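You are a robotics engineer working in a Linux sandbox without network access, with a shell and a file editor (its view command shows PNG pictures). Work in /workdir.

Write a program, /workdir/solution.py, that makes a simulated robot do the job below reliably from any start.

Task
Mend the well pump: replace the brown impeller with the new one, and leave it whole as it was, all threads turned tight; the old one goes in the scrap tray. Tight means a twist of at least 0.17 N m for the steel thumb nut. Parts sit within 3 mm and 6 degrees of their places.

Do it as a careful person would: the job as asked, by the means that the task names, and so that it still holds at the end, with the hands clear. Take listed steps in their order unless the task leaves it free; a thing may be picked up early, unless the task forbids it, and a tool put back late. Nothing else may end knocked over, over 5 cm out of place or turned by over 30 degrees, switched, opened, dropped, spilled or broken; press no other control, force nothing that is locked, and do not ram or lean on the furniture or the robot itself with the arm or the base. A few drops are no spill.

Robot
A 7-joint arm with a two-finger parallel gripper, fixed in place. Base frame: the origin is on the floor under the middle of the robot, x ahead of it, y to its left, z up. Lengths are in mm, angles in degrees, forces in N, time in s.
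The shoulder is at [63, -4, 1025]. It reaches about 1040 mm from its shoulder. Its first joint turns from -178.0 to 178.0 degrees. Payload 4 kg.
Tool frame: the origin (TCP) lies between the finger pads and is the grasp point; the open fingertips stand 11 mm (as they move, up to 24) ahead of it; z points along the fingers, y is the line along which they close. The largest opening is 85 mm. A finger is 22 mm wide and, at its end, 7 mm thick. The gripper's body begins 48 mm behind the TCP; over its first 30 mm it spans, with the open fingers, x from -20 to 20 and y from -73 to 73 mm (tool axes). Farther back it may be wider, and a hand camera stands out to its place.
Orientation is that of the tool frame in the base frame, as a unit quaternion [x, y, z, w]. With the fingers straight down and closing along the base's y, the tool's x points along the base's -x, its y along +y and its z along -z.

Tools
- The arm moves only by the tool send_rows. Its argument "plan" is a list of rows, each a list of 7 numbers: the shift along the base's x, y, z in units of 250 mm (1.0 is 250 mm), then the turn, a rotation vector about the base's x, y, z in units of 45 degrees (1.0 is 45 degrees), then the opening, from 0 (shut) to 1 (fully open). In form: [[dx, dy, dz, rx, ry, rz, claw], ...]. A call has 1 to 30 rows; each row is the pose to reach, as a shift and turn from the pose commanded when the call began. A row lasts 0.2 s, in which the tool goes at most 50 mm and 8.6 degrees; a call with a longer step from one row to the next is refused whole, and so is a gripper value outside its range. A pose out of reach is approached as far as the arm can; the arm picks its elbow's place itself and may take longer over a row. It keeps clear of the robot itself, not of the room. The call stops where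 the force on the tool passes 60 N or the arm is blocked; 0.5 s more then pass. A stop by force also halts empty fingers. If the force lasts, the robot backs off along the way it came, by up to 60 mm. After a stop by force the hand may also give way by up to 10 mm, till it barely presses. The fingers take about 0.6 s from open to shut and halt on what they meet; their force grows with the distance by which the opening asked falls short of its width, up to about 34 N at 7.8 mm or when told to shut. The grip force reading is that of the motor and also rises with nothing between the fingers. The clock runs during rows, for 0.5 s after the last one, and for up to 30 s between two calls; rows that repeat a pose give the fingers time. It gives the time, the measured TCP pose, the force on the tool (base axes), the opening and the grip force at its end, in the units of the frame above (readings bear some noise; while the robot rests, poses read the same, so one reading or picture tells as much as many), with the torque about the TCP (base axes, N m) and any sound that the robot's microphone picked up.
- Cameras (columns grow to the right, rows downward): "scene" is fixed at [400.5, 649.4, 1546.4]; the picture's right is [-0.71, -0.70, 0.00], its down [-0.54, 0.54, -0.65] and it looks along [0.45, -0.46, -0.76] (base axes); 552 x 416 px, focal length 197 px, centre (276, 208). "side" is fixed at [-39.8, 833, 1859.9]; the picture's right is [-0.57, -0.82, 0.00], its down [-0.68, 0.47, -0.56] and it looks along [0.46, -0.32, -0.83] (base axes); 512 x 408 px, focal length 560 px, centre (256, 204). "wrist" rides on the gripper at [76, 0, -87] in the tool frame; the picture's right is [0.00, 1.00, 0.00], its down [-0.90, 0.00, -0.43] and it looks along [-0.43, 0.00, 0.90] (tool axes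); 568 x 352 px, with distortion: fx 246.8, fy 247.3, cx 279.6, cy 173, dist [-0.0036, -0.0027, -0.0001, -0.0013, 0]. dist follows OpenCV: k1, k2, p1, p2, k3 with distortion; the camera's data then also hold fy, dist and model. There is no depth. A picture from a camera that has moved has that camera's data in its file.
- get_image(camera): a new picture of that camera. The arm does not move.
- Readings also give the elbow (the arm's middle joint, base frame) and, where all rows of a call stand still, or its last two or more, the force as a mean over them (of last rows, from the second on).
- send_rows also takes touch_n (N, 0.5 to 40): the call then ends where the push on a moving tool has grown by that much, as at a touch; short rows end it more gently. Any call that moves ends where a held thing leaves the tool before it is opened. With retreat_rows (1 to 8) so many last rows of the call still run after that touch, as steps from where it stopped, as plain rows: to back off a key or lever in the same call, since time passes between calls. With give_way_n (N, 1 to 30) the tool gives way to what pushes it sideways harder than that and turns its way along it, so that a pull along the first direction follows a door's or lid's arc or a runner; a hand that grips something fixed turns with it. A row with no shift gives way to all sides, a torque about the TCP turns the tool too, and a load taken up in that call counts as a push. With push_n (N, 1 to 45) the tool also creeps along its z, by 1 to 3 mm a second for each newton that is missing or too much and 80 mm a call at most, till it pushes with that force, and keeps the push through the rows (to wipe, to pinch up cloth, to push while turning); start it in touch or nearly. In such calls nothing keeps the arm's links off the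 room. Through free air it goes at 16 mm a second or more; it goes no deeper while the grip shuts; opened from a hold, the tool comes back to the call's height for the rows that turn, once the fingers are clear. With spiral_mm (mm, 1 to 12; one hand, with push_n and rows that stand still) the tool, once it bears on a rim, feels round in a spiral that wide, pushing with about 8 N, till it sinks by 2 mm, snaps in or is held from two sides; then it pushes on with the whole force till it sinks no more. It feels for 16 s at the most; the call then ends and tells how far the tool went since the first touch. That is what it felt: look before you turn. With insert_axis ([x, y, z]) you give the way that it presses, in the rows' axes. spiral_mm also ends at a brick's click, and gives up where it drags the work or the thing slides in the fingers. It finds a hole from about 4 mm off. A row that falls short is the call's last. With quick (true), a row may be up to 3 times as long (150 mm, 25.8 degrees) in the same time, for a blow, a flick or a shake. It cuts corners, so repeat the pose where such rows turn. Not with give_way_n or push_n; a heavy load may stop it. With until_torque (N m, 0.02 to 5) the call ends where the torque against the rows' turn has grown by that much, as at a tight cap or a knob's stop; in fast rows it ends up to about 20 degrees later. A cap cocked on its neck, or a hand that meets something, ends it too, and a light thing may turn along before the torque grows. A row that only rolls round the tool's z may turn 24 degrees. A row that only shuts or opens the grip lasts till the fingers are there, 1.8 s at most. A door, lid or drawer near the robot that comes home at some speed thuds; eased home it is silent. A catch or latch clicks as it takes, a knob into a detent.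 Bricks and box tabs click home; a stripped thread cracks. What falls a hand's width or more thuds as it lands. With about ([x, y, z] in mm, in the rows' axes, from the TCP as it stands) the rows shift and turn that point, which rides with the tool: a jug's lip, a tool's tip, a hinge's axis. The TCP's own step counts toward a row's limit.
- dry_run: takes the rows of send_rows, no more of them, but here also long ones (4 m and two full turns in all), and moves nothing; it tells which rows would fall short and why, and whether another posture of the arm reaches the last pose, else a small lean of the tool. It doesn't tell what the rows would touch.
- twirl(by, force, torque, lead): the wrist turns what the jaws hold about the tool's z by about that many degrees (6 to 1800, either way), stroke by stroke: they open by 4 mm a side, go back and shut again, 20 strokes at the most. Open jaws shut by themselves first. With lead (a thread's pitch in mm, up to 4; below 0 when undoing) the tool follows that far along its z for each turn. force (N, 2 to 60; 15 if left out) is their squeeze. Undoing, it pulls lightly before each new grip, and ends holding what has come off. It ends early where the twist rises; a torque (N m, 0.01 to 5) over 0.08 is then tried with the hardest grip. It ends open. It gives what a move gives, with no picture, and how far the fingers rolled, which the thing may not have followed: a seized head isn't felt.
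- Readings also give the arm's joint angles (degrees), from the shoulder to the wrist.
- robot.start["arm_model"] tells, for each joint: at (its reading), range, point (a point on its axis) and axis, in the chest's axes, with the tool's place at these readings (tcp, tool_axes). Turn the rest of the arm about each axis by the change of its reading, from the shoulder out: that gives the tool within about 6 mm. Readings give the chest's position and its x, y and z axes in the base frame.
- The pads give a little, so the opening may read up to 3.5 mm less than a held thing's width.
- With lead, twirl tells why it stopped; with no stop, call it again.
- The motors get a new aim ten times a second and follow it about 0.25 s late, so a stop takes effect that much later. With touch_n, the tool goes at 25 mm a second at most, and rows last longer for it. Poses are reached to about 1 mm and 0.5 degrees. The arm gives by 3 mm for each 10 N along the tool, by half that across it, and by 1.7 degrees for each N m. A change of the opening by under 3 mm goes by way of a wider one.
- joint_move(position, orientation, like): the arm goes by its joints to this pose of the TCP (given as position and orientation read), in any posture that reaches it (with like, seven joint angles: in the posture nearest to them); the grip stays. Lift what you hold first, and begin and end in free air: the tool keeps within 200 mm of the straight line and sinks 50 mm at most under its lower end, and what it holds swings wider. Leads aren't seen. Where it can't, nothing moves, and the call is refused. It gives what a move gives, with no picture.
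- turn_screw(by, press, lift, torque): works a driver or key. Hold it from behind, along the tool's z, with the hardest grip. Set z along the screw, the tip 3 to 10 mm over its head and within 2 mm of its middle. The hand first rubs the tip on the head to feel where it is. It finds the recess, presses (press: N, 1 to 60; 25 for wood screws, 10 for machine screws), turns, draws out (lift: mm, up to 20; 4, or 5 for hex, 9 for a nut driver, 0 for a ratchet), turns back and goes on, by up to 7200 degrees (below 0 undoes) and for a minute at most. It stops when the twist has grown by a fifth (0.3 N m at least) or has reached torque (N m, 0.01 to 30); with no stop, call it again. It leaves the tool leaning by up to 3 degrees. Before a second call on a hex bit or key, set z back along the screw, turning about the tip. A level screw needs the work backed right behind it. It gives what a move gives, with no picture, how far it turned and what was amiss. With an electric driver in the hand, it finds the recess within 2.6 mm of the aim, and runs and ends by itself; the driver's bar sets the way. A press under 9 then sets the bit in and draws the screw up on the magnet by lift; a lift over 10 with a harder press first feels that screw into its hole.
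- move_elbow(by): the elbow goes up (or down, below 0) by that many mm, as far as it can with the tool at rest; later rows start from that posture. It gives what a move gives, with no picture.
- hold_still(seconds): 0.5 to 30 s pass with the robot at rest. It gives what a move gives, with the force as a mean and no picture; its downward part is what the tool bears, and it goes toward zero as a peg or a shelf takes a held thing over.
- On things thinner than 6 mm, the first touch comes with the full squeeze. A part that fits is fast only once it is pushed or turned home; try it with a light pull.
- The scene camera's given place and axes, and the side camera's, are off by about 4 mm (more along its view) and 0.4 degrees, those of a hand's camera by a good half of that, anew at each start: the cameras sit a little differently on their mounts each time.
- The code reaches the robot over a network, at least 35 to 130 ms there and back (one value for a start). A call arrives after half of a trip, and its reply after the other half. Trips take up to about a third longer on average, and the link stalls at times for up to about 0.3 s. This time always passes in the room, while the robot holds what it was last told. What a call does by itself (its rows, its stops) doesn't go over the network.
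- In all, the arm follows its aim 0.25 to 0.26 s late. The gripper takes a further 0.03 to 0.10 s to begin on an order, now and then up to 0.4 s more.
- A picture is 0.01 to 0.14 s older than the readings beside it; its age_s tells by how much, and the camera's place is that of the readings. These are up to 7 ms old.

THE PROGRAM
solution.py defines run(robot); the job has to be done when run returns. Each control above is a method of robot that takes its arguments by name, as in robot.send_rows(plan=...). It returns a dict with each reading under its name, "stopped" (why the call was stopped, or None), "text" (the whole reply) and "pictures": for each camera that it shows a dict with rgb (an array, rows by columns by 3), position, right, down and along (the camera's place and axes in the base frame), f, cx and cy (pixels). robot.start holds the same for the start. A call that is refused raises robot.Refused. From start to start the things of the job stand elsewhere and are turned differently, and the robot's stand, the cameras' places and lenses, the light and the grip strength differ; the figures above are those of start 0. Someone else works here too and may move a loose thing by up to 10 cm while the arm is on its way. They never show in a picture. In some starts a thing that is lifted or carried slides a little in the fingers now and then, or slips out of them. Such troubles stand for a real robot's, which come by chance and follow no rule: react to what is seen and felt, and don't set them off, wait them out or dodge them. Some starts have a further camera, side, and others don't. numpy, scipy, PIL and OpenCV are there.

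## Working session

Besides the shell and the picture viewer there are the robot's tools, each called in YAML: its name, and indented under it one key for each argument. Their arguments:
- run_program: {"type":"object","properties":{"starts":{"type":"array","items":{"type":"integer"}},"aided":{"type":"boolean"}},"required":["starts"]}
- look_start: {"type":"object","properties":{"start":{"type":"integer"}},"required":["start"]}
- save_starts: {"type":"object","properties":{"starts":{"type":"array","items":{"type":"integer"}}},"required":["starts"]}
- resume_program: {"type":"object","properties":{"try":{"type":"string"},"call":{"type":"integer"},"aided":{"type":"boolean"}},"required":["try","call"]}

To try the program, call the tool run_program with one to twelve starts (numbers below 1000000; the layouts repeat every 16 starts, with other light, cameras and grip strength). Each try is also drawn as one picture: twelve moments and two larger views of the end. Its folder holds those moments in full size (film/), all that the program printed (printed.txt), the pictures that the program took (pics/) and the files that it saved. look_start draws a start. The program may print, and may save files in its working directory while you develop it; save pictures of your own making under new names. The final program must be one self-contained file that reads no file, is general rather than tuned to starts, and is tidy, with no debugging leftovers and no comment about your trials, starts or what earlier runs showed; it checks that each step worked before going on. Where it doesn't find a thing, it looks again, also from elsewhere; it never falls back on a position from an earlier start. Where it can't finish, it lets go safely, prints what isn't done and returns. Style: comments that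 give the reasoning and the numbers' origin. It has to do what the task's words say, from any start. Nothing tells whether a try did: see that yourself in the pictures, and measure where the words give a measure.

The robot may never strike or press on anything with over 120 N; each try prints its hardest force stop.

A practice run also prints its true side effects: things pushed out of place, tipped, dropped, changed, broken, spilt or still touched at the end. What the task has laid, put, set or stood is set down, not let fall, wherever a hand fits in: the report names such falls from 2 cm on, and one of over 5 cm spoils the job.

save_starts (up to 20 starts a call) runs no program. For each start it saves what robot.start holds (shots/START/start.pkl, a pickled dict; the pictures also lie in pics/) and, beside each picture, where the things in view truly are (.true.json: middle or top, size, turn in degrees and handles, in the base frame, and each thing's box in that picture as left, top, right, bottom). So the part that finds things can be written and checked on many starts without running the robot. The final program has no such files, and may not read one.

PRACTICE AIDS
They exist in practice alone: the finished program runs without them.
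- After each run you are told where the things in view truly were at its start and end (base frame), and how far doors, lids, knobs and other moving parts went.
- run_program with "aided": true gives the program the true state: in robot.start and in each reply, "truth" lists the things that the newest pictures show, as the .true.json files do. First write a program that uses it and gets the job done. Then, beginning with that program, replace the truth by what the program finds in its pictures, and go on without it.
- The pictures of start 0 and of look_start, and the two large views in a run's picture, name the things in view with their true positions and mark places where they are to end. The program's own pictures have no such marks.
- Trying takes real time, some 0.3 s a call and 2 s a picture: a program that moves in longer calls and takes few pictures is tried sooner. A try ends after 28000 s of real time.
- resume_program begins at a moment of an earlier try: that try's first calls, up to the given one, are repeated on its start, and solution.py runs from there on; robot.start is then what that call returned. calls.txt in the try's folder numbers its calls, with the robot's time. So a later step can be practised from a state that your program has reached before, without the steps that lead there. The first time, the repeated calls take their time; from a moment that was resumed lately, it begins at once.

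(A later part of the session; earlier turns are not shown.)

```bash
cd /workdir; cat src/c_view.py src/d_survey.py
```

```text
# ---------------------------------------------------------------- pictures

def pick(image, pixels):
    """The image's values at these (column, row) places, interpolated; 0 outside of it."""
    flat = pixels.reshape(-1, 2).astype(np.float32)
    flat = np.vstack([flat, np.zeros((512 - len(flat) % 512, 2), np.float32)]).reshape(-1, 512, 2)
    values = cv2.remap(image, flat, None, cv2.INTER_LINEAR).reshape(-1, *image.shape[2:])
    return values[:pixels[..., 0].size].reshape(pixels.shape[:-1] + image.shape[2:])


def ramp(value, low, high):
    return np.clip((value - low) / (high - low), 0, 1)


class View:
    """One picture with its camera. mount is the camera's error: a shift and a turn in its axes."""

    FAIR_EDGE = 0.03  # slope of the log brightness per pixel; the grain gives about 0.005

    def __init__(self, picture, mount=np.zeros(6), tool=None, opening=85.0):
        axes = np.array([picture['right'], picture['down'], picture['along']], float).T
        self.told = Pose(picture['position'], Rotation.from_matrix(axes))
        self.focal = np.array([picture['f'], picture.get('fy', picture['f'])])
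        self.centre = np.array([picture['cx'], picture['cy']])
        self.lens = picture.get('dist', np.zeros(5))
        self.tool, self.opening = tool, opening
        self.remount(mount)
        # Most of any picture is grey table and wall, which gives the camera's colour cast.
        rgb = np.asarray(picture['rgb'], np.float32)[..., :3]
        grey = rgb[(np.ptp(rgb, axis=2) < 0.3 * rgb.max(2)) & (rgb.min(2) > 70)]
        cast = np.median(grey / grey.mean(1, keepdims=True), 0) if len(grey) > 500 else np.ones(3)
        self.rgb = (rgb / cast).astype(np.float32)
        logs = cv2.GaussianBlur(np.log(self.rgb + 25), (0, 0), 0.6)
        gx, gy = (cv2.Scharr(logs, -1, *order) / 32 for order in ((1, 0), (0, 1)))
        self.slopes = np.dstack([(gx * gx).mean(2), (gx * gy).mean(2), (gy * gy).mean(2)])
        self.nearness = np.zeros(rgb.shape[:2], np.float32)

    def remount(self, mount):
        self.camera = self.told * Pose(mount[:3], spin(mount[3:]))

    def pixels(self, points):
        seen = (np.asarray(points, float) - self.camera.place) @ self.camera.turn.as_matrix()
        x, y = (np.clip(seen[..., k] / np.maximum(seen[..., 2], 1), -2, 2) for k in (0, 1))
        k1, k2, p1, p2, k3 = self.lens
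        r = x * x + y * y
        gain = 1 + r * (k1 + r * (k2 + r * k3))
        bent = np.stack([x * gain + 2 * p1 * x * y + p2 * (r + 2 * x * x),
                         y * gain + 2 * p2 * x * y + p1 * (r + 2 * y * y)], -1)
        return bent * self.focal + self.centre

    def within(self, pixels):
        return ((pixels > 3) & (pixels < np.array(self.rgb.shape[1::-1]) - 4)).all(-1)

    def cover(self, points):
        """Take note of things that stand in the picture, given as points on their skins."""
        pixels = self.pixels(points)
        inside = self.within(pixels)
        columns, rows = np.rint(pixels[inside]).astype(int).T
        self.nearness[:] = 0
        np.maximum.at(self.nearness, (rows, columns),
                      1 / np.linalg.norm(points[inside] - self.camera.place, axis=1))
        self.nearness = cv2.dilate(self.nearness, np.ones((7, 7), np.uint8))

    def shows(self, points):
        """Which points are in the picture, and not behind those things or the robot's own hand."""
        pixels = self.pixels(points)
        distance = np.linalg.norm(points - self.camera.place, axis=-1)
        clear = self.within(pixels) & (pick(self.nearness, pixels) * (distance - 8) < 1)
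        if self.tool is None:
            return clear
        half, tip = self.opening / 2, fingertip(self.opening)
        boxes = [([-22, -45, -90], [22, 45, -43])]  # the palm
        for side in (-1, 1):  # each pad and its links, a little over their size
            for x, near, far, low in ((12.5, half - 0.3, half + 10, tip + 1.5),
                                      (16, half + 2, half + 21, tip - 20),
                                      (21, min(half, 5), 75, tip - 40)):
                boxes.append(([-x, min(side * near, side * far), -60],
                              [x, max(side * near, side * far), low]))
        into = self.tool.inverse()
        eye = into(self.camera.place)
        sight = into(points) - eye + 1e-9
        for corners in boxes:
            a, b = ((np.array(corner) - eye) / sight for corner in corners)
            enter, leave = np.minimum(a, b).max(-1), np.maximum(a, b).min(-1)
            clear &= (enter > leave) | (enter > 1) | (leave < 0)
        return clear

    def tint(self, name):
        """How well each pixel has one of the job's colours, from 0 to 1."""
        r, g, b = np.moveaxis(self.rgb / (self.rgb.sum(2, keepdims=True) + 30), 2, 0)
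        green = (g - b) / (np.abs(r - b) + 0.01)  # 0 for red, 1 for yellow
        return {'blue': lambda: ramp(b - r, 0.08, 0.16) * ramp(g - r, 0.03, 0.07),
                'red': lambda: ramp(r - g, 0.15, 0.25) * ramp(green, 0.25, 0.15),
                'brown': lambda: ramp(r - b, 0.1, 0.2) * ramp(green, 0.15, 0.25) * ramp(green, 0.6, 0.5),
                'brass': lambda: ramp(r - b, 0.1, 0.2) * ramp(green, 0.45, 0.55)}[name]().astype(np.float32)

    def bare(self, seeds):
        """The pixels of bare table: the smooth patches of one hue that hold many of the seeds."""
        logs = cv2.GaussianBlur(np.log(self.rgb + 25), (0, 0), 1.2)
        slope = np.hypot(*(np.abs(cv2.Scharr(logs, -1, *order)).mean(2) / 32 for order in ((1, 0), (0, 1))))
        hue = cv2.GaussianBlur(logs[..., ::2] - logs[..., 1:2], (0, 0), 2)
        smooth = slope < 0.014  # soft shadows stay under this
        columns, rows = self.pixels(seeds[self.shows(seeds)]).astype(int).T
        rows, columns = rows[smooth[rows, columns]], columns[smooth[rows, columns]]
        if len(rows) < 20:
            return np.zeros(smooth.shape, np.float32)
        smooth &= np.linalg.norm(hue - np.median(hue[rows, columns], 0), axis=2) < 0.045
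        patches, count = ndimage.label(ndimage.binary_opening(smooth, iterations=2))
        votes = np.bincount(patches[rows, columns], minlength=count + 1)
        votes[0] = 0
        return (votes > 0.2 * votes.max())[patches].astype(np.float32)

    def edge(self, pixels, normals):
        """The picture's slope across an edge that is thought to be here, and along it."""
        xx, xy, yy = np.moveaxis(pick(self.slopes, pixels), -1, 0)
        across = xx * normals[..., 0] ** 2 + 2 * xy * normals.prod(-1) + yy * normals[..., 1] ** 2
        return np.sqrt(np.maximum(across, 0)), np.sqrt(np.maximum(xx + yy - across, 0))

    def outline(self, shape, pose):
        """The shape's edge points as it would stand at pose, and their normals in the picture."""
        points, ways = shape.outline(pose.inverse()(self.camera.place))
        points, ways = pose(points), pose.turn.apply(ways)
        ways = self.pixels(points + ways) - self.pixels(points)
        return points, ways[:, ::-1] * [1, -1] / (np.linalg.norm(ways, axis=1)[:, None] + 1e-9)

    def match(self, shape, pose, shifts=np.zeros((1, 3))):
        """For each shift of the pose: how much of the shape's outline is there, from 0 to 1."""
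        points, normals = self.outline(shape, pose)
        shown = self.shows(points)
        if shown.sum() < 8:
            return np.zeros(len(shifts))
        across, along = self.edge(self.pixels(points[shown] + shifts[:, None]), normals[shown])
        sharp = np.maximum(across - 1.5 * along, 0)
        # What is mostly hidden can't score well.
        return (sharp / (sharp + self.FAIR_EDGE)).sum(1) / max(shown.sum(), 0.6 * len(shown))

    def search(self, shape, poses, reach, step=1.0, plane=np.eye(3)[:2]):
        """The best (match, pose) among these poses, each slid up to reach within a plane."""
        line = np.arange(-int(reach / step), int(reach / step) + 1) * step
        shifts = np.array([(a, b) for a in line for b in line]) @ plane
        scores = np.array([self.match(shape, pose, shifts) for pose in poses])
        which, where = np.unravel_index(scores.argmax(), scores.shape)
        return scores.max(), poses[which].shifted(shifts[where])

    def fit(self, shape, pose, spread, axes=Rotation.identity()):
        """Draw the outline onto the nearest edges. spread tells how far off the pose may be:
        three shifts and three turns (about the shape's middle) in the given axes."""
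        middle = pose([0, 0, shape.height / 2])

        def moved(amounts):
            shift, turn = (axes.apply(x) for x in np.reshape(amounts * spread, (2, 3)))
            return Pose(middle + shift, spin(turn)) * Pose(-middle)

        amounts, offsets = np.zeros(6), np.arange(-3, 3.01, 0.25)
        for window in (2.5, 1.8, 1.3, 1.3):
            points, normals = self.outline(shape, moved(amounts) * pose)
            shown = self.shows(points)
            points, normals = points[shown], normals[shown]
            if len(points) < 8:
                break
            pixels = self.pixels(points)
            across, along = self.edge(pixels[:, None] + normals[:, None] * offsets[:, None],
                                      normals[:, None])
            across = ndimage.gaussian_filter1d(across, 1.6, axis=1)
            peaks = np.maximum(across - along, 0) * (across == ndimage.maximum_filter1d(across, 5, 1))
            peaks[:, [0, -1]] = 0
            peaks = peaks / (peaks + self.FAIR_EDGE) * np.exp(-(offsets / window) ** 2 / 2)
            gaps, trust = offsets[peaks.argmax(1)], peaks.max(1)
            back = moved(amounts).inverse()(points)
            effect = np.stack([((self.pixels(moved(amounts + 0.01 * e)(back)) - pixels) * normals).sum(1)
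                               for e in np.eye(6)], 1) / 0.01
            change = np.zeros(6)
            for _ in range(6):
                # Neighbouring points err alike, so each counts as good to only a pixel.
                weighted = effect.T * trust / (1 + ((gaps - effect @ change) / (window / 3)) ** 2)
                change = np.linalg.solve(weighted @ effect + np.eye(6), weighted @ gaps - amounts)
            amounts += change
        return moved(amounts) * pose


class Grid:
    """Square cells on a level plane, round a middle."""

    def __init__(self, middle, reach, cell):
        self.cell, self.corner = cell, np.array(middle[:2]) - reach
        self.x, self.y = np.indices((int(2 * reach / cell) + 1,) * 2) * cell + self.corner[:, None, None]

    def at(self, z):
        return np.dstack([self.x, self.y, np.full(self.x.shape, float(z))])

    def place(self, index, z):
        return np.array([self.x.flat[index], self.y.flat[index], z])

    def cells(self, points):
        """The rows and columns of the cells under these points."""
        index = np.rint((points[..., :2] - self.corner) / self.cell).astype(int)
        return tuple(np.moveaxis(np.clip(index, 0, len(self.x) - 1), -1, 0))

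    def away(self, mask):
        """Each cell's distance from the nearest one in the mask."""
        return ndimage.distance_transform_edt(~mask) * self.cell if mask.any() else np.full(mask.shape, 1e3)

    def off(self, place):
        return np.hypot(self.x - place[0], self.y - place[1])

    def outside(self, pose, long, wide):
        """Each cell's distance from an oblong at this pose (below 0: inside)."""
        over = np.abs(pose.inverse()(self.at(pose.place[2]))[..., :2]) - [long / 2, wide / 2]
        return np.linalg.norm(np.maximum(over, 0), axis=2) + np.minimum(over.max(2), 0)

    def stamp(self, yaw, long, wide, rim=0):
        """A filter for the mean over an oblong, or with rim over a band that runs round it."""
        small = Grid([0, 0], self.cell * math.ceil((math.hypot(long, wide) / 2 + 2 * rim) / self.cell),
                     self.cell)
        gap = small.outside(upright([0, 0, 0], yaw), long, wide)
        weights = np.abs(gap - rim) <= rim / 2 if rim else ramp(gap, self.cell / 2, -self.cell / 2)
        return (weights / weights.sum()).astype(np.float32)


def spot_pump(views, grid, heights, yaws):
    """The best (score, pose) for a blue plate with a brass bar high over it. The leaflet's
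    drawings have both colours too, but not at both heights."""
    tints = [(view.tint('blue'), view.tint('brass')) for view in views]
    best = 0.0, None
    stamps = [(grid.stamp(yaw, *PLATE[:2]), grid.stamp(yaw, *PLATE[:2], rim=16), grid.stamp(yaw, 90, 30))
              for yaw in yaws]
    for z in heights:
        planes = [(pick(blue, view.pixels(grid.at(z + PLATE[2]))),
                   pick(brass, view.pixels(grid.at(z + NUT_SEAT))))
                  for view, (blue, brass) in zip(views, tints)]
        for yaw, (plate, band, bar) in zip(yaws, stamps):
            score = np.mean([np.sqrt(np.maximum(cv2.filter2D(blue, -1, plate) - cv2.filter2D(blue, -1, band), 0)
                                     * np.maximum(cv2.filter2D(brass, -1, bar), 0))
                             for blue, brass in planes], 0)
            if score.max() > best[0]:
                best = score.max(), upright(grid.place(score.argmax(), z), yaw)
    return best


def calibrate(views, pump):
    """Find the hand camera's mounting error and the pump's pose together, from the round marks
    that several views share. Gives (mount, pose, the marks' miss in pixels)."""
    screws = [(SCREW, np.array(place, float)) for place in SCREWS]
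    tops = [(NUT, np.array([u, 0.0, NUT_SEAT])) for u in (-ROD_SPAN, ROD_SPAN)]
    tops.append((SPOUT, np.array([0.0, 0.0, HEAD_SEAT + HEAD.height - SPOUT.height])))
    body = np.vstack([HEAD.cloud + HEAD_SEAT * UP, SLEEVE.cloud + SLEEVE_SEAT * UP]
                     + [NUT.cloud + place for _, place in tops[:2]])
    state = np.r_[np.zeros(6), pump.place, pump.yaw]
    spread = np.array([2.5] * 3 + [0.3] * 3)  # how far such a camera is said to be off

    def apply(state):
        for view in views:
            view.remount(state[:6])
        return upright(state[6:9], state[9])

    def misses(state):
        pose = apply(state)
        return np.ravel([view.pixels(pose(mark)) - pixel for view, mark, pixel in sightings])

    # The screws stand alone on the blue, so they can be told from far off; the rest follows.
    for marks, reach in ((screws, 12), (screws + tops, 4), (screws + tops, 1)):
        pump, sightings = apply(state), []
        for view in views:
            view.cover(pump(body))
            for shape, place in marks:
                score, pose = view.search(shape, [pump * Pose(place)], reach, 0.7)
                if score > 0.45:
                    top = shape.height * UP
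                    pose = view.fit(shape, pose, [1, 1, 0, 0, 0, 0])
                    sightings.append((view, place + top, view.pixels(pose(top))))
        if len(sightings) < 6:
            return np.zeros(6), pump, math.inf
        for scale in (3, 1, 0.3):
            state = least_squares(lambda s: np.r_[misses(s), 0.3 * s[:6] / spread], state,
                                  loss='cauchy', f_scale=scale).x
    miss = np.linalg.norm(misses(state).reshape(-1, 2), axis=1)
    calibrate.dbg = sightings, misses(state).reshape(-1, 2)
    # Of the marks in all views, a dozen must agree.
    return state[:6], apply(state), np.sort(miss)[11] if len(miss) > 11 else math.inf
```

```bash
cd /workdir; cat src/e_hand.py src/f_bench.py
```

```text
# ---------------------------------------------------------------- the arm

def hand_down(place, yaw):
    """The tool with its fingers straight down; yaw is the way that its camera looks."""
    return Pose(place, spin(yaw * UP) * Rotation.from_quat([0, 1, 0, 0]))


def facing(tool):
    """The yaw of a tool, also of one that leans."""
    return heading(tool.turn.apply([0, 1, 0])) - 90


class Hand:
    """Moves the tool. Rows count from the pose last commanded, so that one is kept in aim."""

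    TWIST = 150  # the last joint ends at 175 degrees
    REACH = 725  # from the shoulder to the wrist; the arm is straight at 737
    WRIST = 310  # behind the TCP

    def __init__(self, robot):
        self.robot, self.now = robot, robot.start
        first, second = np.array(self.now['arm_model']['point'][:2])
        self.shoulder = np.array(self.now['chest position']) + [*first[:2], second[2]]
        self.aim, self.asked = self.pose, 85.0
        self.mount = np.zeros(6)
        self.load = None  # the part that is in the fingers

    @property
    def pose(self):
        return Pose(self.now['position'], Rotation.from_quat(self.now['orientation']))

    @property
    def opening(self):
        return self.now['opening']

    def bearing(self, place):
        return heading(place - self.shoulder)

    def twist(self, tool):
        """About where the last joint stands for this pose; 0 with the camera on the far side."""
        return wrap(facing(tool) - self.bearing(tool.place) + 180)

    def twisted(self, place, twist):
        return hand_down(place, self.bearing(place) + 180 + twist)

    def reaches(self, tool):
        return (abs(self.twist(tool)) <= self.TWIST + 5
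                and length(tool([0, 0, -self.WRIST]) - self.shoulder) <= self.REACH)

    def within_reach(self, place):
        """The place, drawn in toward the robot as far as a hand that points down needs."""
        out = place - self.shoulder
        most = math.sqrt(max((self.REACH - 5) ** 2 - (out[2] + self.WRIST) ** 2, 1))
        return place - out * [1, 1, 0] * max(0, 1 - most / length(out[:2]))

    def send(self, steps, opening=None, **options):
        """Run rows of (shift, rotation vector). Tells whether they ran to their end."""
        self.asked = self.asked if opening is None else min(opening, 85)
        self.now = self.robot.send_rows(
            plan=[[*map(float, np.r_[shift / 250, turn / 45, self.asked / 85])] for shift, turn in steps],
            **options)
        shift, turn = steps[-1]
        self.aim = Pose(self.aim.place + shift, spin(turn) * self.aim.turn)
        short = self.now['stopped'] or 'out of reach' in self.now['text']
        if short or 'push_n' in options:
            self.aim = self.pose
        if self.load and self.opening < self.load.gripped - 5:
            raise Slipped
        return not short

    def move(self, goal, opening=None, step=45, rest=0, **options):
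        """Straight to the goal, turning the way round that spares the last joint."""
        joint = self.now['joint angles'][6]
        turn = (self.twist(goal) - joint - wrap(self.twist(self.aim) - joint)
                + wrap(self.bearing(goal.place) - self.bearing(self.aim.place)))
        if abs(self.twist(goal)) > self.TWIST + 15:
            turn = wrap(turn)
        start = self.aim
        lean = (spin(-turn * UP) * goal.turn * start.turn.inv()).as_rotvec(degrees=True)
        count = math.ceil(max(length(goal.place - start.place) / step, (abs(turn) + length(lean)) / 8.3, 1))
        path = [Pose(start.place + (goal.place - start.place) * t, spin(turn * t * UP) * spin(lean * t) * start.turn)
                for t in np.arange(1, count + 1) / count]
        batch = 20 if abs(turn) > 150 else 27  # a rotation vector must stay under half a turn
        while path:
            steps = [(p.place - self.aim.place, (p.turn * self.aim.turn.inv()).as_rotvec(degrees=True))
                     for p in path[:batch]]
            path = path[batch:]
            if not self.send(steps + steps[-1:] * (0 if path else rest), opening, **options):
                return False
        return True

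    def fly(self, goal, opening=None, step=45):
        """Through free air, to rest at the goal."""
        for _ in range(2):
            self.move(goal, opening, step, rest=1)
            if length(self.pose.place - goal.place) < 2 or 'out of reach' in self.now['text']:
                return
            self.aim = self.pose
        if length(self.pose.place - goal.place) > 8:
            raise Failed('the arm is held up')

    def rise(self, by, step=12, **options):
        return self.move(self.aim.shifted(by * UP), step=step, **options)

    def creep(self, goal, heights):
        """Down to the goal by way of these heights over it. Friction leaves the arm up to a
        millimetre aside; that is measured on the way and taken out. Gives the last correction."""
        aside = np.zeros(3)
        for height in heights:
            if not self.move(goal.shifted(aside + height * UP), step=5, touch_n=8):
                break
            miss = (goal.place - self.pose.place) * [1, 1, 0]
            if length(miss) > 0.3:
                aside = np.clip(aside + 0.8 * miss, -3, 3)
        return aside

    def roll(self, angle, rise=0.0, step=12, **options):
        """Turn about the tool's axis, anticlockwise from above, and rise meanwhile."""
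        count = math.ceil(abs(angle) / step)
        return self.send([(-self.aim.axis * rise * t, -self.aim.axis * angle * t)
                          for t in np.arange(1, count + 1) / count], **options)

    def fingers(self, opening):
        if opening:
            self.load = None
        self.send([(np.zeros(3), np.zeros(3))], opening)

    def twist_felt(self):
        """The steady twist against a clockwise turn, as the mean of three noisy readings."""
        readings = [self.now] + [self.robot.hold_still(seconds=0.5) for _ in range(2)]
        return float(np.mean([reading['ft_torque'][2] for reading in readings]))

    def look(self):
        picture = self.robot.get_image(camera='wrist')['pictures']['wrist']
        return View(picture, self.mount, self.pose, self.opening)


# ---------------------------------------------------------------- the table and what is on it

class Part:
    """A loose thing. hold is the TCP's height over its underside when it is gripped: the tips
    then end 2 to 4 mm over whatever is under them. seat is its pose in the pump."""

    KINDS = {NUT: (28, 24), HEAD: (46.5, 32), SLEEVE: (81, 54), DIFFUSER: (26, 46), IMPELLER: (33.5, 16),
             TRAY: (0, 0)}

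    def __init__(self, name, shape, seat=None, colour=None):
        self.name, self.shape, self.colour = name, shape, colour
        self.hold, self.width = self.KINDS[shape]
        self.seat = self.pose = seat   # pose is None while it is held or lost
        self.last = seat or Pose([0, 0, 0])
        self.gripped = self.width  # the opening that was read on it
        self.held = None           # its pose in the tool's axes
        self.yaw = None            # the tool's yaw when it last let go of it or took it from the pump

    @property
    def gape(self):
        """The opening with which the fingers go round it."""
        return self.width + 14


def hand_discs(opening):
    """The hand seen from below, as discs: x, y, radius, and the underside's height over the TCP."""
    half = opening / 2
    discs = [(0, 0, 22, 45), (0, 0, 45, 78), (-22, 0, 34, 78), (58, 0, 24, 72), (80, 0, 24, 72), (0, 0, 58, 130)]
    for side in (-1, 1):
        discs += [(0, side * (half + 3), 11, -fingertip(opening)), (0, side * (half + 8), 15, -2),
                  (0, side * (half + 18), 20, 20), (0, side * 27, 22, 45), (0, side * 53, 22, 45)]
    return np.array(discs, float)


def turned_to_bore(view, pose):
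    """An impeller's pose, turned to where the flats of its six-sided bore show in the view."""
    top = Pose((IMPELLER.height - HUB.height) * UP)
    turns = [pose * upright([0, 0, 0], yaw) for yaw in range(-30, 30, 2)]
    _, bore = view.search(HUB, [turn * top for turn in turns], 0.8, 0.4)
    return Pose(pose.place, bore.turn)


class Bench:
    """A map of the table round the pump: where it is bare, and how high things stand."""

    def __init__(self, pump, hand):
        self.pump, self.hand, self.z = pump, hand, pump.place[2]
        self.grid = Grid(pump.place, 480, 4)
        self.top = np.zeros(self.grid.x.shape, bool)  # the cells that are known to be table
        self.things = []
        gap = self.grid.outside(pump, *PLATE[:2])
        self.seeds = self.grid.at(self.z)[(gap > 15) & (gap < 70)]

    def bare(self, view):
        seeds = self.grid.at(self.z)[self.grid.away(~self.top) > 20][::7] if self.top.any() else self.seeds
        return view.bare(seeds)

    def survey(self, views):
        self.top |= np.any([pick(self.bare(view), view.pixels(self.grid.at(self.z))) > 0.5 for view in views], 0)

    def skins(self, skip=None):
        """Points all over the things whose poses are known."""
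        return np.vstack([self.pump(BASE.cloud)] + [thing.pose(thing.shape.cloud) for thing in self.things
                                                    if thing.pose is not None and thing is not skip])

    def stands(self, skip=None):
        """How high those things stand over each cell."""
        heights, points = np.zeros(self.top.shape), self.skins(skip)
        np.maximum.at(heights, self.grid.cells(points), points[:, 2] - self.z)
        return heights

    def claim(self):
        """There is table under the known things too."""
        self.top |= self.grid.away(ndimage.binary_fill_holes(self.stands() > 0)) < 16

    def heights(self, skip=None):
        """The same with the unknown. Between the robot and the table there is air. The rest may
        be the leaflet, which leans back and so rises by less than 2 mm in each one."""
        grid, shoulder = self.grid, self.hand.shoulder
        radius = grid.off(shoulder)
        sector = np.degrees(np.arctan2(grid.y - shoulder[1], grid.x - shoulder[0])).astype(int) % 360
        nearest = np.full(360, 1e4)
        np.minimum.at(nearest, sector[self.top], radius[self.top])
        air = (radius < nearest[sector] + 10) & (nearest[sector] < 1e4)
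        return np.maximum(self.stands(skip), 2 * grid.away(self.top | air))

    def room(self, heights, places, yaws, opening):
        """The least gap between the hand and anything, for each yaw and each place of the TCP."""
        discs = hand_discs(opening)
        gaps = np.full((len(yaws), len(places)), 1e3)
        for over in np.unique(discs[:, 3]):
            away = self.grid.away(heights > max(places[0, 2] - self.z + over - 6, 5))
            for x, y, radius, _ in discs[discs[:, 3] == over]:
                out = np.array([-x * level(yaw) + y * level(yaw + 90) for yaw in yaws])
                gaps = np.minimum(gaps, away[self.grid.cells(places + out[:, None])] - radius)
        return gaps

    def best_yaw(self, part, place, yaws):
        """Of these yaws for the hand at this place: one with room, and early in the list."""
        gaps = self.room(self.heights(part), np.array([place]), yaws, part.gape)[:, 0]
        twisted = [abs(self.hand.twist(hand_down(place, yaw))) > Hand.TWIST + 5 for yaw in yaws]
        return yaws[np.argmax(np.minimum(gaps, 15) - 0.02 * np.arange(len(yaws)) - 1e3 * np.array(twisted))]

    def parking(self, part, keep_clear):
        """A place for the TCP to set the part down, and the yaw to do it with: near the pump, on
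        bare table, with room for the hand, and not close to where the hand still has to work."""
        grid, heights = self.grid, self.heights(part)
        free = grid.away(~self.top | (heights > 0))
        radius = grid.off(self.hand.shoulder)
        yaws = facing(self.hand.aim) + np.arange(-180, 180, 15)
        tall = part.shape.height > 40
        for margin in (26, 18, 10, 5):
            fits = (free > min(part.shape.radius, 28) + margin) & (radius > 300) & (radius < 650)
            for place in keep_clear:
                fits &= grid.off(place) > (50 if tall else 15) + 2.5 * margin
            places = grid.at(self.z + part.hold)[fits]
            if not len(places):
                continue
            gaps = self.room(heights, places, yaws, part.gape)
            if part.shape is HEAD:  # its ears lie along the line on which the fingers close
                for u in (-ROD_SPAN, ROD_SPAN):
                    ears = places + u * np.array([level(yaw + 90) for yaw in yaws])[:, None]
                    gaps = np.minimum(gaps, free[grid.cells(ears)] - 24)
            out = places - self.hand.shoulder
            twist = wrap(yaws[:, None] - np.degrees(np.arctan2(out[:, 1], out[:, 0])) + 180)
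            cost = (np.linalg.norm(places - self.pump.place, axis=1)
                    + 0.25 * np.abs(twist - self.hand.twist(self.hand.aim)))
            cost[(gaps < 0.7 * margin) | (np.abs(twist) > Hand.TWIST - 10)] = np.inf
            if np.isfinite(cost.min()):
                which, where = np.unravel_index(cost.argmin(), cost.shape)
                return places[where], yaws[which]
        raise Failed(f'there is no room on the table for the {part.name}')

    def find_tray(self, views):
        """The pose of the red oblong in these views, or None."""
        grid, best = self.grid, (0.7, None)
        for view in views:
            red = pick(view.tint('red'), view.pixels(grid.at(self.z + TRAY.height - 8)))
            for yaw in range(0, 180, 10):
                score = (cv2.filter2D(red, -1, grid.stamp(yaw, *TRAY_SIZE))
                         - cv2.filter2D(red, -1, grid.stamp(yaw, *TRAY_SIZE, rim=8)))
                if score.max() > best[0]:
                    best = score.max(), upright(grid.place(score.argmax(), self.z), yaw)
        return best[1]

    def looks_like(self, part, view, pose):
        """Whether the thing at this pose has the part's colour."""
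        points = pose(part.shape.cloud)
        points = points[view.shows(points)]
        if len(points) < 20:
            return False
        pixels = view.pixels(points)
        for colour in ('brown', 'brass', 'red', 'blue'):
            if (pick(view.tint(colour), pixels).mean() > 0.4) != (colour == part.colour):
                return False
        table = view.rgb[self.bare(view) > 0]
        shade = np.median(pick(view.rgb, pixels)) / np.median(table) if len(table) else 1
        return {'white': shade > 0.85, 'black': shade < 0.7}.get(part.colour, True)

    def settle_on(self, part, view, place, reach):
        """(match, pose) of the part standing on the table within reach of this place."""
        shape, place = part.shape, np.array([*place[:2], self.z])
        yaws = np.arange(0, 180, 4) if shape is HEAD else np.zeros(1)
        _, pose = view.search(shape, [upright(place, yaw) for yaw in yaws + part.last.yaw], reach, 1.5)
        pose = view.fit(shape, pose, [1.5, 1.5, 0, 0, 0, 3 * (shape is HEAD)])
        return view.match(shape, pose)[0], pose

    def find(self, part, view, around=None, reach=1e3):
        """The best (match, pose) for the part among the lumps on the table in this view."""
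        grid, size = self.grid, min(part.shape.radius, 28)
        view.cover(self.skins(part))
        bare = pick(self.bare(view), view.pixels(grid.at(self.z + part.shape.height / 2)))
        lump = ((1 - cv2.filter2D(bare, -1, grid.stamp(0, 1.4 * size, 1.4 * size)))
                * cv2.filter2D(bare, -1, grid.stamp(0, 2 * size + 8, 2 * size + 8, rim=8)))
        lump *= (grid.away(self.top) < 40) & view.shows(grid.at(self.z + part.shape.height / 2))
        if around is not None:
            lump *= grid.off(around) < reach
        best = 0.0, None
        for _ in range(6):
            if lump.max() < 0.25:
                break
            place = grid.place(lump.argmax(), self.z)
            lump[grid.off(place) < size + 8] = 0
            score, pose = self.settle_on(part, view, place, 9 + part.shape.height / 6)
            if score > best[0] and self.looks_like(part, view, pose):
                best = score, pose
        return best
```

```bash
cd /workdir; cat src/g_job.py src/z_dev.py dev/t.py
```

```text
# ---------------------------------------------------------------- the job

class Job:
    SURE = 0.5     # the match of a part that is in plain view; other things give under 0.45
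    HOVER = 45     # over the grip: the part shows whole between the open fingers
    STROKE = 2 * Hand.TWIST
    PITCH = 1.0    # of the M6 rods
    TURNS = 6      # for which a nut is on its thread
    TIGHT = 0.25   # N m: the 0.17 asked for, and three times the noise of a reading

    def __init__(self, robot):
        self.robot, self.hand = robot, Hand(robot)
        self.bench = None
        self.left = ['find the pump', 'open the pump', 'scrap the brown impeller', 'fit the new impeller',
                     'close the pump', 'tighten the nuts']

    def run(self):
        self.survey()
        self.left.pop(0)
        off = self.strip()
        old = off.pop()
        self.left.pop(0)
        self.scrap(old)
        self.left.pop(0)
        self.new.seat, self.new.yaw = old.seat, old.yaw
        self.refit(self.new)
        self.left.pop(0)
        while off[-1].shape is not NUT:
            self.refit(off.pop())
        self.left.pop(0)
        while off:
            self.screw_on(off.pop())
        self.left.pop(0)

    # ------------------------------------------------------------ finding things

    def find_pump(self):
        """Roughly where the pump stands, and the two views that bear it out."""
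        hand = self.hand
        height = hand.pose.place[2]
        views = [View(picture) for picture in self.robot.start['pictures'].values()]
        ahead = hand.bearing(hand.pose.place)
        for aside in (None, 0, 35, -35, 70, -70, 105, -105):
            if aside is not None:
                place = hand.shoulder + 450 * level(np.clip(ahead + aside, -170, 170))
                hand.fly(hand.twisted(hand.within_reach(np.array([*place[:2], height])), 140), 85)
                views = [hand.look(), View(self.robot.get_image(camera='scene')['pictures']['scene'])]
            score, pump = spot_pump(views, Grid(hand.shoulder, 900, 10), range(500, 941, 20), range(0, 180, 15))
            if score < 0.1:
                continue
            # From two sides, with the pump in the middle of the picture and the hand over the leaflet.
            views = []
            for twist in sorted((-120, 120), key=lambda t: abs(t - hand.twist(hand.aim))):
                yaw = hand.bearing(pump.place) + 180 + twist
                place = pump.place - 85 * level(yaw)
                place[2] = max(place[2] + 330, height - 130)
                hand.fly(hand_down(hand.within_reach(place), yaw), 85)
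                views.append(hand.look())
            score, pump = spot_pump(views, Grid(pump.place, 220, 4), pump.place[2] + np.arange(-72, 73, 6),
                                    pump.yaw + np.arange(-16, 17, 4))
            if score > 0.3:
                return pump, views
        raise Failed('the pump is not to be seen')

    def survey(self):
        hand = self.hand
        pump, views = self.find_pump()
        # Close views from all round: what the camera's error does to one, it undoes in the opposite one.
        for twists in ((135, 45, -45, -135), (100, 0, -100)):
            for twist in np.array(twists) * np.sign(hand.twist(hand.aim)):
                yaw = hand.bearing(pump.place) + 180 + twist
                tool = hand_down(hand.within_reach(pump.place + 35 * level(yaw) + 210 * UP), yaw)
                if hand.aim.place[2] > tool.place[2] + 40:
                    hand.fly(tool.shifted(30 * UP))
                    if not hand.move(tool, step=5, touch_n=6):
                        raise Failed('something stands higher than the pump should')
                hand.fly(tool)
                views.append(hand.look())
            hand.mount, found, miss = calibrate(views, pump)
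            if miss < 1:
                break
        else:
            raise Failed('the pump does not look as it should')
        pump = self.touch_height(found)
        for view in views:
            view.remount(hand.mount)

        self.bench = bench = Bench(pump, hand)
        self.nuts = [Part('nut', NUT, pump * Pose([u, 0, NUT_SEAT])) for u in (-ROD_SPAN, ROD_SPAN)]
        self.head = Part('head', HEAD, pump * Pose(HEAD_SEAT * UP), 'brass')
        self.sleeve = Part('sleeve', SLEEVE, pump * Pose(SLEEVE_SEAT * UP))
        self.stages = [(Part('diffuser', DIFFUSER, pump * Pose((DIFFUSER_SEAT + STAGE * k) * UP), 'black'),
                        Part('impeller', IMPELLER, pump * Pose((IMPELLER_SEAT + STAGE * k) * UP), 'white'))
                       for k in reversed(range(STAGES))]
        self.tray, self.new = Part('scrap tray', TRAY), Part('new impeller', IMPELLER, colour='white')
        bench.things = [*self.nuts, self.head, self.sleeve, *sum(self.stages, ()), self.tray, self.new]
        bench.survey(views)
        self.tray.pose = bench.find_tray(views) or self.seek_tray(pump.place)
        score, self.new.pose = max((bench.find(self.new, view) for view in views), key=lambda found: found[0])
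        if score < self.SURE:
            self.seek(self.new, pump.place)
        bench.claim()

    def touch_height(self, pump):
        """Pictures from straight above can't tell the table's height from the camera's. The shut
        fingertips on a nut's top can; the pump's pose and the camera's mount are put right by it."""
        hand = self.hand
        top = min((pump([u, 0, NUT_SEAT + NUT.height]) for u in (-ROD_SPAN, ROD_SPAN)),
                  key=lambda place: length(place - hand.shoulder))
        touching = hand.twisted(top + fingertip(0) * UP, hand.twist(hand.aim))
        hand.fly(touching.shifted(42 * UP), 0)
        hand.fly(touching.shifted(13 * UP), step=15)
        if hand.rise(-26, step=2, touch_n=4):
            raise Failed('no nut is felt where it was seen')
        error = hand.pose.place[2] - touching.place[2]
        hand.rise(42)
        hand.mount[:3] += error * hand.look().camera.turn.inv().apply(UP)
        return pump.shifted(error * UP)

    def vantages(self, place):
        """Views of the table from high up: first round this place, then to both sides of the pump."""
        hand, bench = self.hand, self.bench
        side = level(hand.bearing(bench.pump.place) + 90)
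        now = float(np.clip(hand.twist(hand.aim), -120, 120))
        for target, twist in [(place, now), (place, now - math.copysign(100, now)), (place, -now),
                              (bench.pump.place + 230 * side, -90), (bench.pump.place - 230 * side, 90),
                              (bench.pump.place, 0)]:
            yaw = hand.bearing(target) + 180 + twist
            over = hand.within_reach(np.array([*target[:2], bench.z + 320]) - 40 * level(yaw))
            self.travel(hand.twisted(over, twist), None if hand.load else 85)
            view = hand.look()
            bench.survey([view])
            yield view

    def seek_tray(self, place):
        for view in self.vantages(place):
            pose = self.bench.find_tray([view])
            if pose:
                return pose
        raise Failed('the scrap tray is not to be seen')

    def seek(self, part, place):
        part.pose = None
        for view in self.vantages(place):
            score, pose = self.bench.find(part, view)
            if score > self.SURE:
                part.pose = pose
                return
        raise Failed(f'the {part.name} is not to be seen')

    def look_for(self, part):
        view = self.hand.look()
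        view.cover(self.bench.skins(part))
        return view

    def feel_of(self, part):
        """Measure how the part sits in the fingers, in case it has slid."""
        view, tool = self.look_for(part), self.hand.pose
        shape, pose = part.shape, tool * part.held
        pose = view.fit(shape, pose, [1.5, 0.3, 1.5, 0.5, 3, 2 * (shape is HEAD)], tool.turn)
        if shape is IMPELLER:
            pose = turned_to_bore(view, pose)
        seen = tool.inverse() * pose
        self.dbg = view.match(shape, pose)[0], seen
        if length(seen.place - part.held.place) > 1.5 or length(seen.axis - part.held.axis) > 0.06:
            part.held = seen
        elif shape is IMPELLER:
            part.held = part.held * upright([0, 0, 0], (part.held.inverse() * seen).yaw)

    # ------------------------------------------------------------ carrying things

    def clear_height(self):
        """The TCP's height at which the fingers and their load pass over the pump."""
        hang = self.hand.load.hold if self.hand.load else fingertip(0)
        return self.bench.z + self.bench.stands().max() + hang + 14

    def travel(self, goal, opening=None):
        """Up, across, and down to the goal."""
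        hand, height = self.hand, self.clear_height()
        if hand.aim.place[2] < height - 3:
            hand.rise(height - hand.aim.place[2], step=25)
        if goal.place[2] < height:
            hand.fly(goal.shifted((height - goal.place[2]) * UP), opening)
        hand.fly(goal, opening, step=45 if goal.place[2] >= height else 25)

    def grip(self, part, yaw):
        """From over the part, go down and shut the fingers on it. Tells whether they have it."""
        hand = self.hand
        goal = hand_down(part.pose.place + part.hold * UP, yaw)
        hand.fingers(part.gape)
        hand.creep(goal, (10, 4, 0))
        if hand.pose.place[2] < goal.place[2] + 2:
            hand.fingers(0)
            if abs(hand.opening - part.width + 1) < 3.5:
                held = hand.pose.inverse() * part.pose
                part.held = held.shifted([0, -held.place[1], 0])  # the fingers centre it
                part.gripped, part.last, part.pose, hand.load = hand.opening, part.pose, None, part
                return True
            hand.fingers(part.gape)
        hand.rise(self.HOVER)
        return False

    def let_go(self, part, pose):
        self.hand.fingers(part.gape)
        part.pose = part.last = pose
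        self.hand.rise(self.HOVER)

    def tool_for(self, part, place, yaw):
        """The tool's pose, at about this yaw, in which the held part stands upright at the place."""
        turn = hand_down(place, yaw).turn
        axis = (turn * part.held.turn).apply(UP)
        turn = Rotation.align_vectors([UP], [axis])[0] * turn
        return Pose(place - turn.apply(part.held.place), turn)

    def set_down(self, part, place, yaw):
        """Lower the held part till it bears, and let go. Not if it bears too high or not at all."""
        hand = self.hand
        goal = self.tool_for(part, place, yaw)
        self.travel(goal.shifted(25 * UP))
        touched = not hand.move(goal.shifted(-12 * UP), step=3, touch_n=4)
        if not touched or hand.pose.place[2] > goal.place[2] + 12:
            return False
        pose = hand.pose * part.held
        part.yaw_down = yaw
        self.let_go(part, upright([*pose.place[:2], place[2]], pose.yaw))
        return True

    def park(self, part):
        for _ in range(4):
            place, yaw = self.bench.parking(part, [thing.pose.place for thing in (self.new, self.tray)])
            if self.set_down(part, place - part.hold * UP, yaw):
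                return
            self.bench.top[self.bench.grid.off(place) < 35] = False
        raise Failed(f'the {part.name} could not be set down')

    def fetch(self, part):
        """Pick the part up from the table, wherever it stands by now."""
        hand, bench = self.hand, self.bench
        for _ in range(8):
            place = part.pose.place + part.hold * UP
            if part.shape is HEAD:
                yaws = part.pose.yaw + np.array([90, -90])
            else:
                yaws = getattr(part, 'yaw_down', facing(hand.aim)) + np.array(sorted(range(-180, 180, 10), key=abs))
            yaw = bench.best_yaw(part, place, yaws)
            # Look from the height of the pump, and again from close by: someone may have moved it.
            for height in (self.clear_height(), place[2] + self.HOVER):
                self.travel(hand_down(hand.within_reach(np.array([*place[:2], height])), yaw), part.gape)
                view = self.look_for(part)
                score, pose = bench.settle_on(part, view, part.pose.place, 8)
                if score < self.SURE - 0.1 or not bench.looks_like(part, view, pose):
                    self.seek(part, place)
                    break
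                if part.shape is IMPELLER:
                    pose = turned_to_bore(view, pose)
                part.pose = pose
            else:
                if part.shape is HEAD:
                    yaw += wrap(pose.yaw + 90 - yaw, 180)
                if self.grip(part, yaw):
                    return
        raise Failed(f'the {part.name} could not be picked up')

    # ------------------------------------------------------------ taking the pump apart

    def strip(self):
        """Take parts off, down to the brown impeller, which stays in the hand. Gives them in order."""
        for nut in self.nuts:
            self.screw_off(nut)
            self.park(nut)
        off = list(self.nuts)
        for part in (self.head, self.sleeve, *sum(self.stages, ())):
            self.lift_off(part)
            off.append(part)
            if part.colour == 'brown':
                return off
            self.park(part)
        raise Failed('there is no brown impeller in the pump')

    def yaw_at_pump(self, part):
        """The head is taken by two flats of its boss. The others are taken across the line of the
        rods, and 30 degrees off it, so that neither rod hides them from the camera."""
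        hand, pump = self.hand, self.bench.pump
        turns = (90, -90) if part.shape is HEAD else (30, -30, 150, -150)
        return min(pump.yaw + np.array(turns), key=lambda yaw: abs(hand.twist(hand_down(pump.place, yaw))))

    def take(self, part, yaw):
        """Grip a part that sits in the pump."""
        for _ in range(3):
            self.travel(hand_down(part.seat.place + (part.hold + self.HOVER) * UP, yaw), part.gape)
            view = self.look_for(part)
            part.pose = view.fit(part.shape, part.seat, [1, 1, 0, 0, 0, 1.0 * (part.shape is HEAD)])
            if part.shape is IMPELLER:
                part.colour = 'brown'
                if not self.bench.looks_like(part, view, part.pose):
                    part.colour = 'white'
            if self.grip(part, yaw):
                part.yaw = yaw
                return
        raise Failed(f'the {part.name} could not be gripped')

    def lift_off(self, part):
        hand = self.hand
        self.take(part, self.yaw_at_pump(part))
        gripped = hand.pose
        if not hand.rise(self.clear_height() - hand.aim.place[2], rest=1):
            raise Failed(f'the {part.name} does not come off')
        if part.shape is IMPELLER:  # its bore tells how the shaft is turned
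            self.feel_of(part)
            part.seat = upright(part.seat.place, (gripped * part.held).yaw)

    def pulls_free(self):
        """Pull lightly: 6 mm of the arm's give is about 15 N. If the nut holds, go back."""
        hand = self.hand
        before = hand.pose.place[2]
        hand.rise(6, step=3, rest=1)
        if hand.pose.place[2] > before + 4:
            return True
        hand.rise(-6)
        return False

    def regrip(self, nut, twist, raised=0.5):
        """Open, turn back to this twist, and shut again; raised is how far the nut is off its seat."""
        hand = self.hand
        goal = hand.twisted(nut.seat.place + (nut.hold + raised) * UP, twist)
        hand.fingers(nut.width + 8)
        if abs(hand.pose.place[2] - hand.aim.place[2]) > 1.5:
            hand.aim = hand.pose
        turn = twist - hand.twist(hand.aim)
        count = math.ceil(abs(turn) / 12) or 1
        hand.send([((goal.place - hand.aim.place) * t, -hand.aim.axis * turn * t)
                   for t in np.arange(1, count + 1) / count])
        hand.fingers(0)
        if abs(hand.opening - nut.width) > 3:
            raise Failed('the nut is not on its rod')

    def screw_off(self, nut):
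        hand = self.hand
        self.take(nut, hand.bearing(nut.seat.place) + 180 - Hand.TWIST)
        nut.seat = Pose((nut.seat.place + nut.last.place) / 2, nut.seat.turn)
        for stroke in range(1, 15):
            hand.roll(self.STROKE, self.PITCH * self.STROKE / 360)
            if stroke * self.STROKE > (self.TURNS - 0.5) * 360 and self.pulls_free():
                break
            self.regrip(nut, -Hand.TWIST, self.PITCH * min(stroke * self.STROKE / 360, self.TURNS))
        else:
            raise Failed('a nut does not come off')
        nut.gripped, hand.load = hand.opening, nut
        if not hand.rise(20, step=5) or hand.aim.place[2] - hand.pose.place[2] > 4:
            raise Failed('a nut does not come off')

    def scrap(self, old):
        hand, bench = self.hand, self.bench
        for _ in range(3):
            place = self.tray.pose.place + TRAY_FLOOR * UP
            yaws = facing(hand.aim) + np.array(sorted(range(-180, 180, 15), key=abs))
            yaw = bench.best_yaw(old, place + (old.hold + TRAY.height) * UP, yaws)
            self.travel(hand_down(hand.within_reach(place + (self.clear_height() + 30 - place[2]) * UP), yaw))
            seen = bench.find_tray([hand.look()])
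            if seen is None or length(seen.place - self.tray.pose.place) > 15:
                self.tray.pose = self.seek_tray(place)
                continue
            if self.set_down(old, place, yaw):
                return
        raise Failed('the brown impeller could not be laid in the tray')

    # ------------------------------------------------------------ putting the pump together

    def lower_onto(self, part, yaw, meets, home):
        """Lower the held part over its seat. meets is the height of its underside at which it
        first comes on something, and home that at which it is down. Tells whether it got there."""
        hand, z = self.hand, self.bench.z
        place = np.array([*part.seat.place[:2], z + home])
        entry = max(meets, SHAFT_TOP) - home
        self.travel(self.tool_for(part, place + (entry + 20) * UP, yaw))
        self.feel_of(part)
        if part.shape in (IMPELLER, HEAD):
            period = 60 if part.shape is IMPELLER else 180
            yaw = facing(hand.pose) + wrap(part.seat.yaw - (hand.pose * part.held).yaw, period)
        goal = self.tool_for(part, place, yaw)

        def short():
            return hand.pose.place[2] - goal.place[2]

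        aside = hand.creep(goal, [entry + 13, *(meets - home + np.array([9, 5, 2]))])
        hand.move(goal.shifted(aside - 6 * UP), step=3, touch_n=10)
        if short() > 2.5:
            hand.send([(np.zeros(3), np.zeros(3))] * 2, push_n=10, spiral_mm=4)
        if short() > 2.5:
            hand.rise(-short() - 6, step=3, touch_n=10)
        return short() < 2.5

    def refit(self, part):
        hand = self.hand
        home = part.seat.place[2] - self.bench.z
        meets = ROD_TOP - 13 if part.shape is HEAD else SHAFT_TOP if part.shape is IMPELLER else \
            SHAFT_TOP - 9 if part.shape is SLEEVE else home + STAGE
        self.fetch(part)
        for _ in range(3):
            if self.lower_onto(part, part.yaw, meets, home):
                self.let_go(part, part.seat)
                self.look_for(part)
                return
            hand.rise(self.clear_height() - hand.aim.place[2])
        raise Failed(f'the {part.name} does not go home')

    def screw_on(self, nut):
        hand = self.hand
        self.fetch(nut)
        yaw = hand.bearing(nut.seat.place) + 180 + Hand.TWIST
        for _ in range(3):
            if self.lower_onto(nut, yaw, ROD_TOP, NUT_SEAT + self.TURNS * self.PITCH):
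                break
            hand.rise(25)
        else:
            raise Failed('a nut does not go on its rod')
        hand.rise(-2)  # about 5 N, so that the thread takes
        hand.roll(-self.STROKE, -self.PITCH * self.STROKE / 360)
        turned = self.STROKE
        while turned < (self.TURNS + 4) * 360:
            self.regrip(nut, Hand.TWIST)
            if hand.roll(-self.STROKE, -self.PITCH * self.STROKE / 360, until_torque=0.15):
                turned += self.STROKE
                continue
            turned += Hand.TWIST - hand.twist(hand.aim)
            if self.tighten(nut):
                break
        else:
            raise Failed('a nut does not get tight')
        print(f'A nut is tight after {turned / 360:.1f} turns.')
        self.let_go(nut, nut.seat)
        self.look_for(nut)

    def tighten(self, nut):
        """Go on in small steps till the nut holds the twist at rest. It grows over some 15 degrees."""
        hand = self.hand
        if hand.twist(hand.aim) < 50 - Hand.TWIST:
            self.regrip(nut, hand.twist(hand.aim) + 60)
        for _ in range(14):
            hand.roll(-3, step=1.5)
            if hand.now['ft_torque'][2] > self.TIGHT and hand.twist_felt() > self.TIGHT:
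                return True
        return False

    def withdraw(self):
        """Leave nothing in the hand, and the hand clear."""
        hand = self.hand
        if self.bench is None:
            return
        if hand.load:
            self.park(hand.load)
        hand.fingers(max(hand.asked, hand.opening + 8))
        hand.rise(max(self.clear_height() + 40 - hand.aim.place[2], 1), step=25)


def run(robot):
    job = Job(robot)
    for step in (job.run, job.withdraw):
        try:
            step()
        except (Failed, Slipped, robot.Refused) as trouble:
            print(f'Stopped: {trouble}.')
    print('Not done: ' + ', '.join(job.left) + '.' if job.left else 'The pump is mended.')


# ======== development logging (not part of the final program)
import pickle, sys, traceback
np.set_printoptions(suppress=True, precision=2, linewidth=250)
def _log(*a): print(*a, file=open('log.txt', 'a'))
def _stack():
    f, names = sys._getframe(2), []
    while f:
        if isinstance(f.f_locals.get('self'), (Job, Hand)) and not f.f_code.co_name.startswith(('_', '<')): names.append(f.f_code.co_name)
        f = f.f_back
    return [n for n in names[::-1] if n not in ('run', 'strip')]
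_SKIP = ('time', 'position', 'orientation', 'ft_', 'opening', 'grip_force', 'joint angles', 'elbow', 'chest', 'joints allow', 'truth', 'stopped', 'mean force')
class _Robot:
    def __init__(s, r): s.r, s.start, s.Refused, s.n, s.calls, s.now = r, r.start, r.Refused, 0, 0, r.start
    def __getattr__(s, name):
        def call(**kw):
            r = getattr(s.r, name)(**kw); s.calls += 1; st = _stack(); job = _Robot.job
            if name == 'get_image':
                d = dict(r); d['arm'] = {k: v for k, v in s.now.items() if k not in ('pictures', 'truth')}; d['mount'] = job.hand.mount.copy(); d['stack'] = st
                pq = lambda p: None if p is None else (p.place, p.turn.as_quat())
                if job.bench:
                    d['pump'] = pq(job.bench.pump); d['top'] = np.packbits(job.bench.top)
                    d['things'] = [(t.name, t.colour, pq(t.pose), pq(t.seat), pq(t.held), t is job.hand.load) for t in job.bench.things]
                f, part = sys._getframe(1), None
                while f and part is None: part = f.f_locals.get('part'); f = f.f_back
                d['part'] = job.bench.things.index(part) if job.bench and part in job.bench.things else None
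                tag = [n for n in st if n not in ('look', 'look_for')]
                fn = f"{s.n:03d}_{tag[-1] if tag else ''}_{part.name.replace(' ', '') if part else ''}.pkl"; s.n += 1
                pickle.dump(d, open(fn, 'wb')); _log(f'#{s.calls} PIC', fn)
            else:
                s.now = r; t = Pose(r['position'], Rotation.from_quat(r['orientation']))
                _log(f'#{s.calls}', '>'.join(st[:-1] if name == 'send_rows' else st), f"t{r['time']:.0f}", r['position'], f"y{facing(t):.1f} l{180 - t.tilt:.1f}", 'F', r['ft_force'], 'Tz', r['ft_torque'][2], 'op', r['opening'],
                     {k: v for k, v in kw.items() if k != 'plan'} or '', (r['stopped'] or '').split('; the comm')[0])
                for x in r['text'].split('\n'):
                    if not x.startswith(_SKIP): _log('    |', x)
            return r
        return call
def _short(x):
    if isinstance(x, Pose): return f'P({x.place} yaw {x.yaw:.1f} tilt {x.tilt:.1f})'
    if isinstance(x, (tuple, list)): return '(' + ', '.join(_short(i) for i in x) + ')'
    if isinstance(x, (float, np.floating)): return f'{x:.2f}'
    if isinstance(x, Part): return x.name
    return '' if isinstance(x, View) else str(x)
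def _trace(owner, name):
    fn = owner[name] if isinstance(owner, dict) else getattr(owner, name)
    def g(*a, **k):
        parts = [x for x in a if isinstance(x, Part)]
        before = parts[0].held if parts else None
        try: r = fn(*a, **k)
        except Exception as e:
            _log('  !!', name, _short(parts), repr(e)); raise
        _log('  ==', name, _short(parts), '->', _short(r), *(['was', _short(before), 'seen', _short(a[0].dbg)] if name == 'feel_of' else []))
        return r
    if isinstance(owner, dict): owner[name] = g
    else: setattr(owner, name, g)
for _n in ('spot_pump', 'calibrate'): _trace(globals(), _n)
for _n in ('touch_height', 'feel_of', 'grip', 'set_down', 'lower_onto', 'tighten', 'pulls_free', 'seek', 'fetch', 'lift_off', 'refit', 'screw_on', 'screw_off', 'scrap'): _trace(Job, _n)
for _n in ('find', 'find_tray', 'parking', 'looks_like', 'settle_on'): _trace(Bench, _n)
_trace(Hand, 'twist_felt')
_init, _run = Job.__init__, run
def _init2(self, robot): _Robot.job = self; _init(self, robot)
Job.__init__ = _init2
def run(robot):
    try: _run(_Robot(robot))
    except Exception: print(traceback.format_exc()[-900:]); _log(traceback.format_exc())
import sys,glob,pickle,time,json,numpy as np,cv2
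from scipy.spatial.transform import Rotation
for _f in sorted(glob.glob('/workdir/src/[a-y]_*.py')): exec(compile(open(_f).read(),_f,'exec'))
np.set_printoptions(suppress=True,precision=2,linewidth=200)
def ld(f,mount=np.zeros(6)):
    r=pickle.load(open(f,'rb')); a=r.get('arm'); p=r['pictures']['wrist']
    if a: tool=Pose(a['position'],Rotation.from_quat(a['orientation'])); op=a['opening']
    else: tool=None; op=85
    v=View(p,mount,tool,op); v.truth=r.get('truth'); v.raw=p['rgb']; v.arm=a; v.file=f
    if tool is None:
        c=Pose([76,0,-87],Rotation.from_matrix(np.array([[0,1,0],[-.9,0,-.43],[-.43,0,.9]]).T)); v.tool=v.told*c.inverse()
    return v
def truth(k):
    T={}
    for f in glob.glob(f'/workdir/shots/{k%16}/pics/*.true.json'):
        j=json.load(open(f)); j=j if isinstance(j,list) else j.get('things',j.get('truth'))
        for t in j: T.setdefault(t['name'],t)
    return T
def sheet(ims,cols=4,out='/tmp/m.png'):
    ims=list(ims)
    while len(ims)%cols: ims.append(ims[0]*0)
    cv2.imwrite(out,np.vstack([np.hstack(ims[i:i+cols]) for i in range(0,len(ims),cols)])[...,::-1])
def crop(v,items,half=70,size=320,label='',at=None):
    if at is None: at=items[0][1]([0,0,items[0][0].height/2])
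    c=v.pixels(at); s=size/(2*half)
    M=np.array([[-s,0,size/2+s*c[0]],[0,-s,size/2+s*c[1]]])
    im=cv2.warpAffine(v.raw,M,(size,size),flags=cv2.INTER_CUBIC)
    for shape,pose in items:
        pts,n=v.outline(shape,pose); sh=v.shows(pts)
        for p,ok in zip(v.pixels(pts)@M[:,:2].T+M[:,2],sh):
            x,y=int(round(p[0])),int(round(p[1]))
            if 0<=x<size and 0<=y<size: im[y:y+2,x:x+2]=(0,255,0) if ok else (255,0,255)
    cv2.putText(im,label,(3,12),0,.4,(255,255,0)); return im
def unq(x): return None if x is None else Pose(x[0],Rotation.from_quat(x[1]))
SH={'nut':NUT,'head':HEAD,'sleeve':SLEEVE,'diffuser':DIFFUSER,'impeller':IMPELLER,'new impeller':IMPELLER,'scrap tray':TRAY}
class _Rb: pass
def state(f):
    """view, bench, part as they were when the picture was taken"""
    r=pickle.load(open(f,'rb')); v=ld(f,r['mount']); v.stack=r['stack']
    if 'pump' not in r: return v,None,None
    rb=_Rb(); rb.start=pickle.load(open('/workdir/shots/0/start.pkl','rb')); H=Hand(rb); H.now=r['arm']; H.aim=H.pose
    B=Bench(unq(r['pump']),H); B.top=np.unpackbits(r['top'])[:B.top.size].reshape(B.top.shape)>0
    for n,c,p,s,h,l in r['things']:
        t=Part(n,SH[n],unq(s),c); t.pose=unq(p); t.held=unq(h); B.things.append(t)
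        if l: H.load=t
    part=None if r['part'] is None else B.things[r['part']]
    v.cover(B.skins(part)); return v,B,part
def nearest_truth(v,place,key=''):
    T=[t for t in v.truth or [] if 'centre' in t and key in t['name']]
    return min(T,key=lambda t:length(np.array(t['centre'])-place)) if T else None
```

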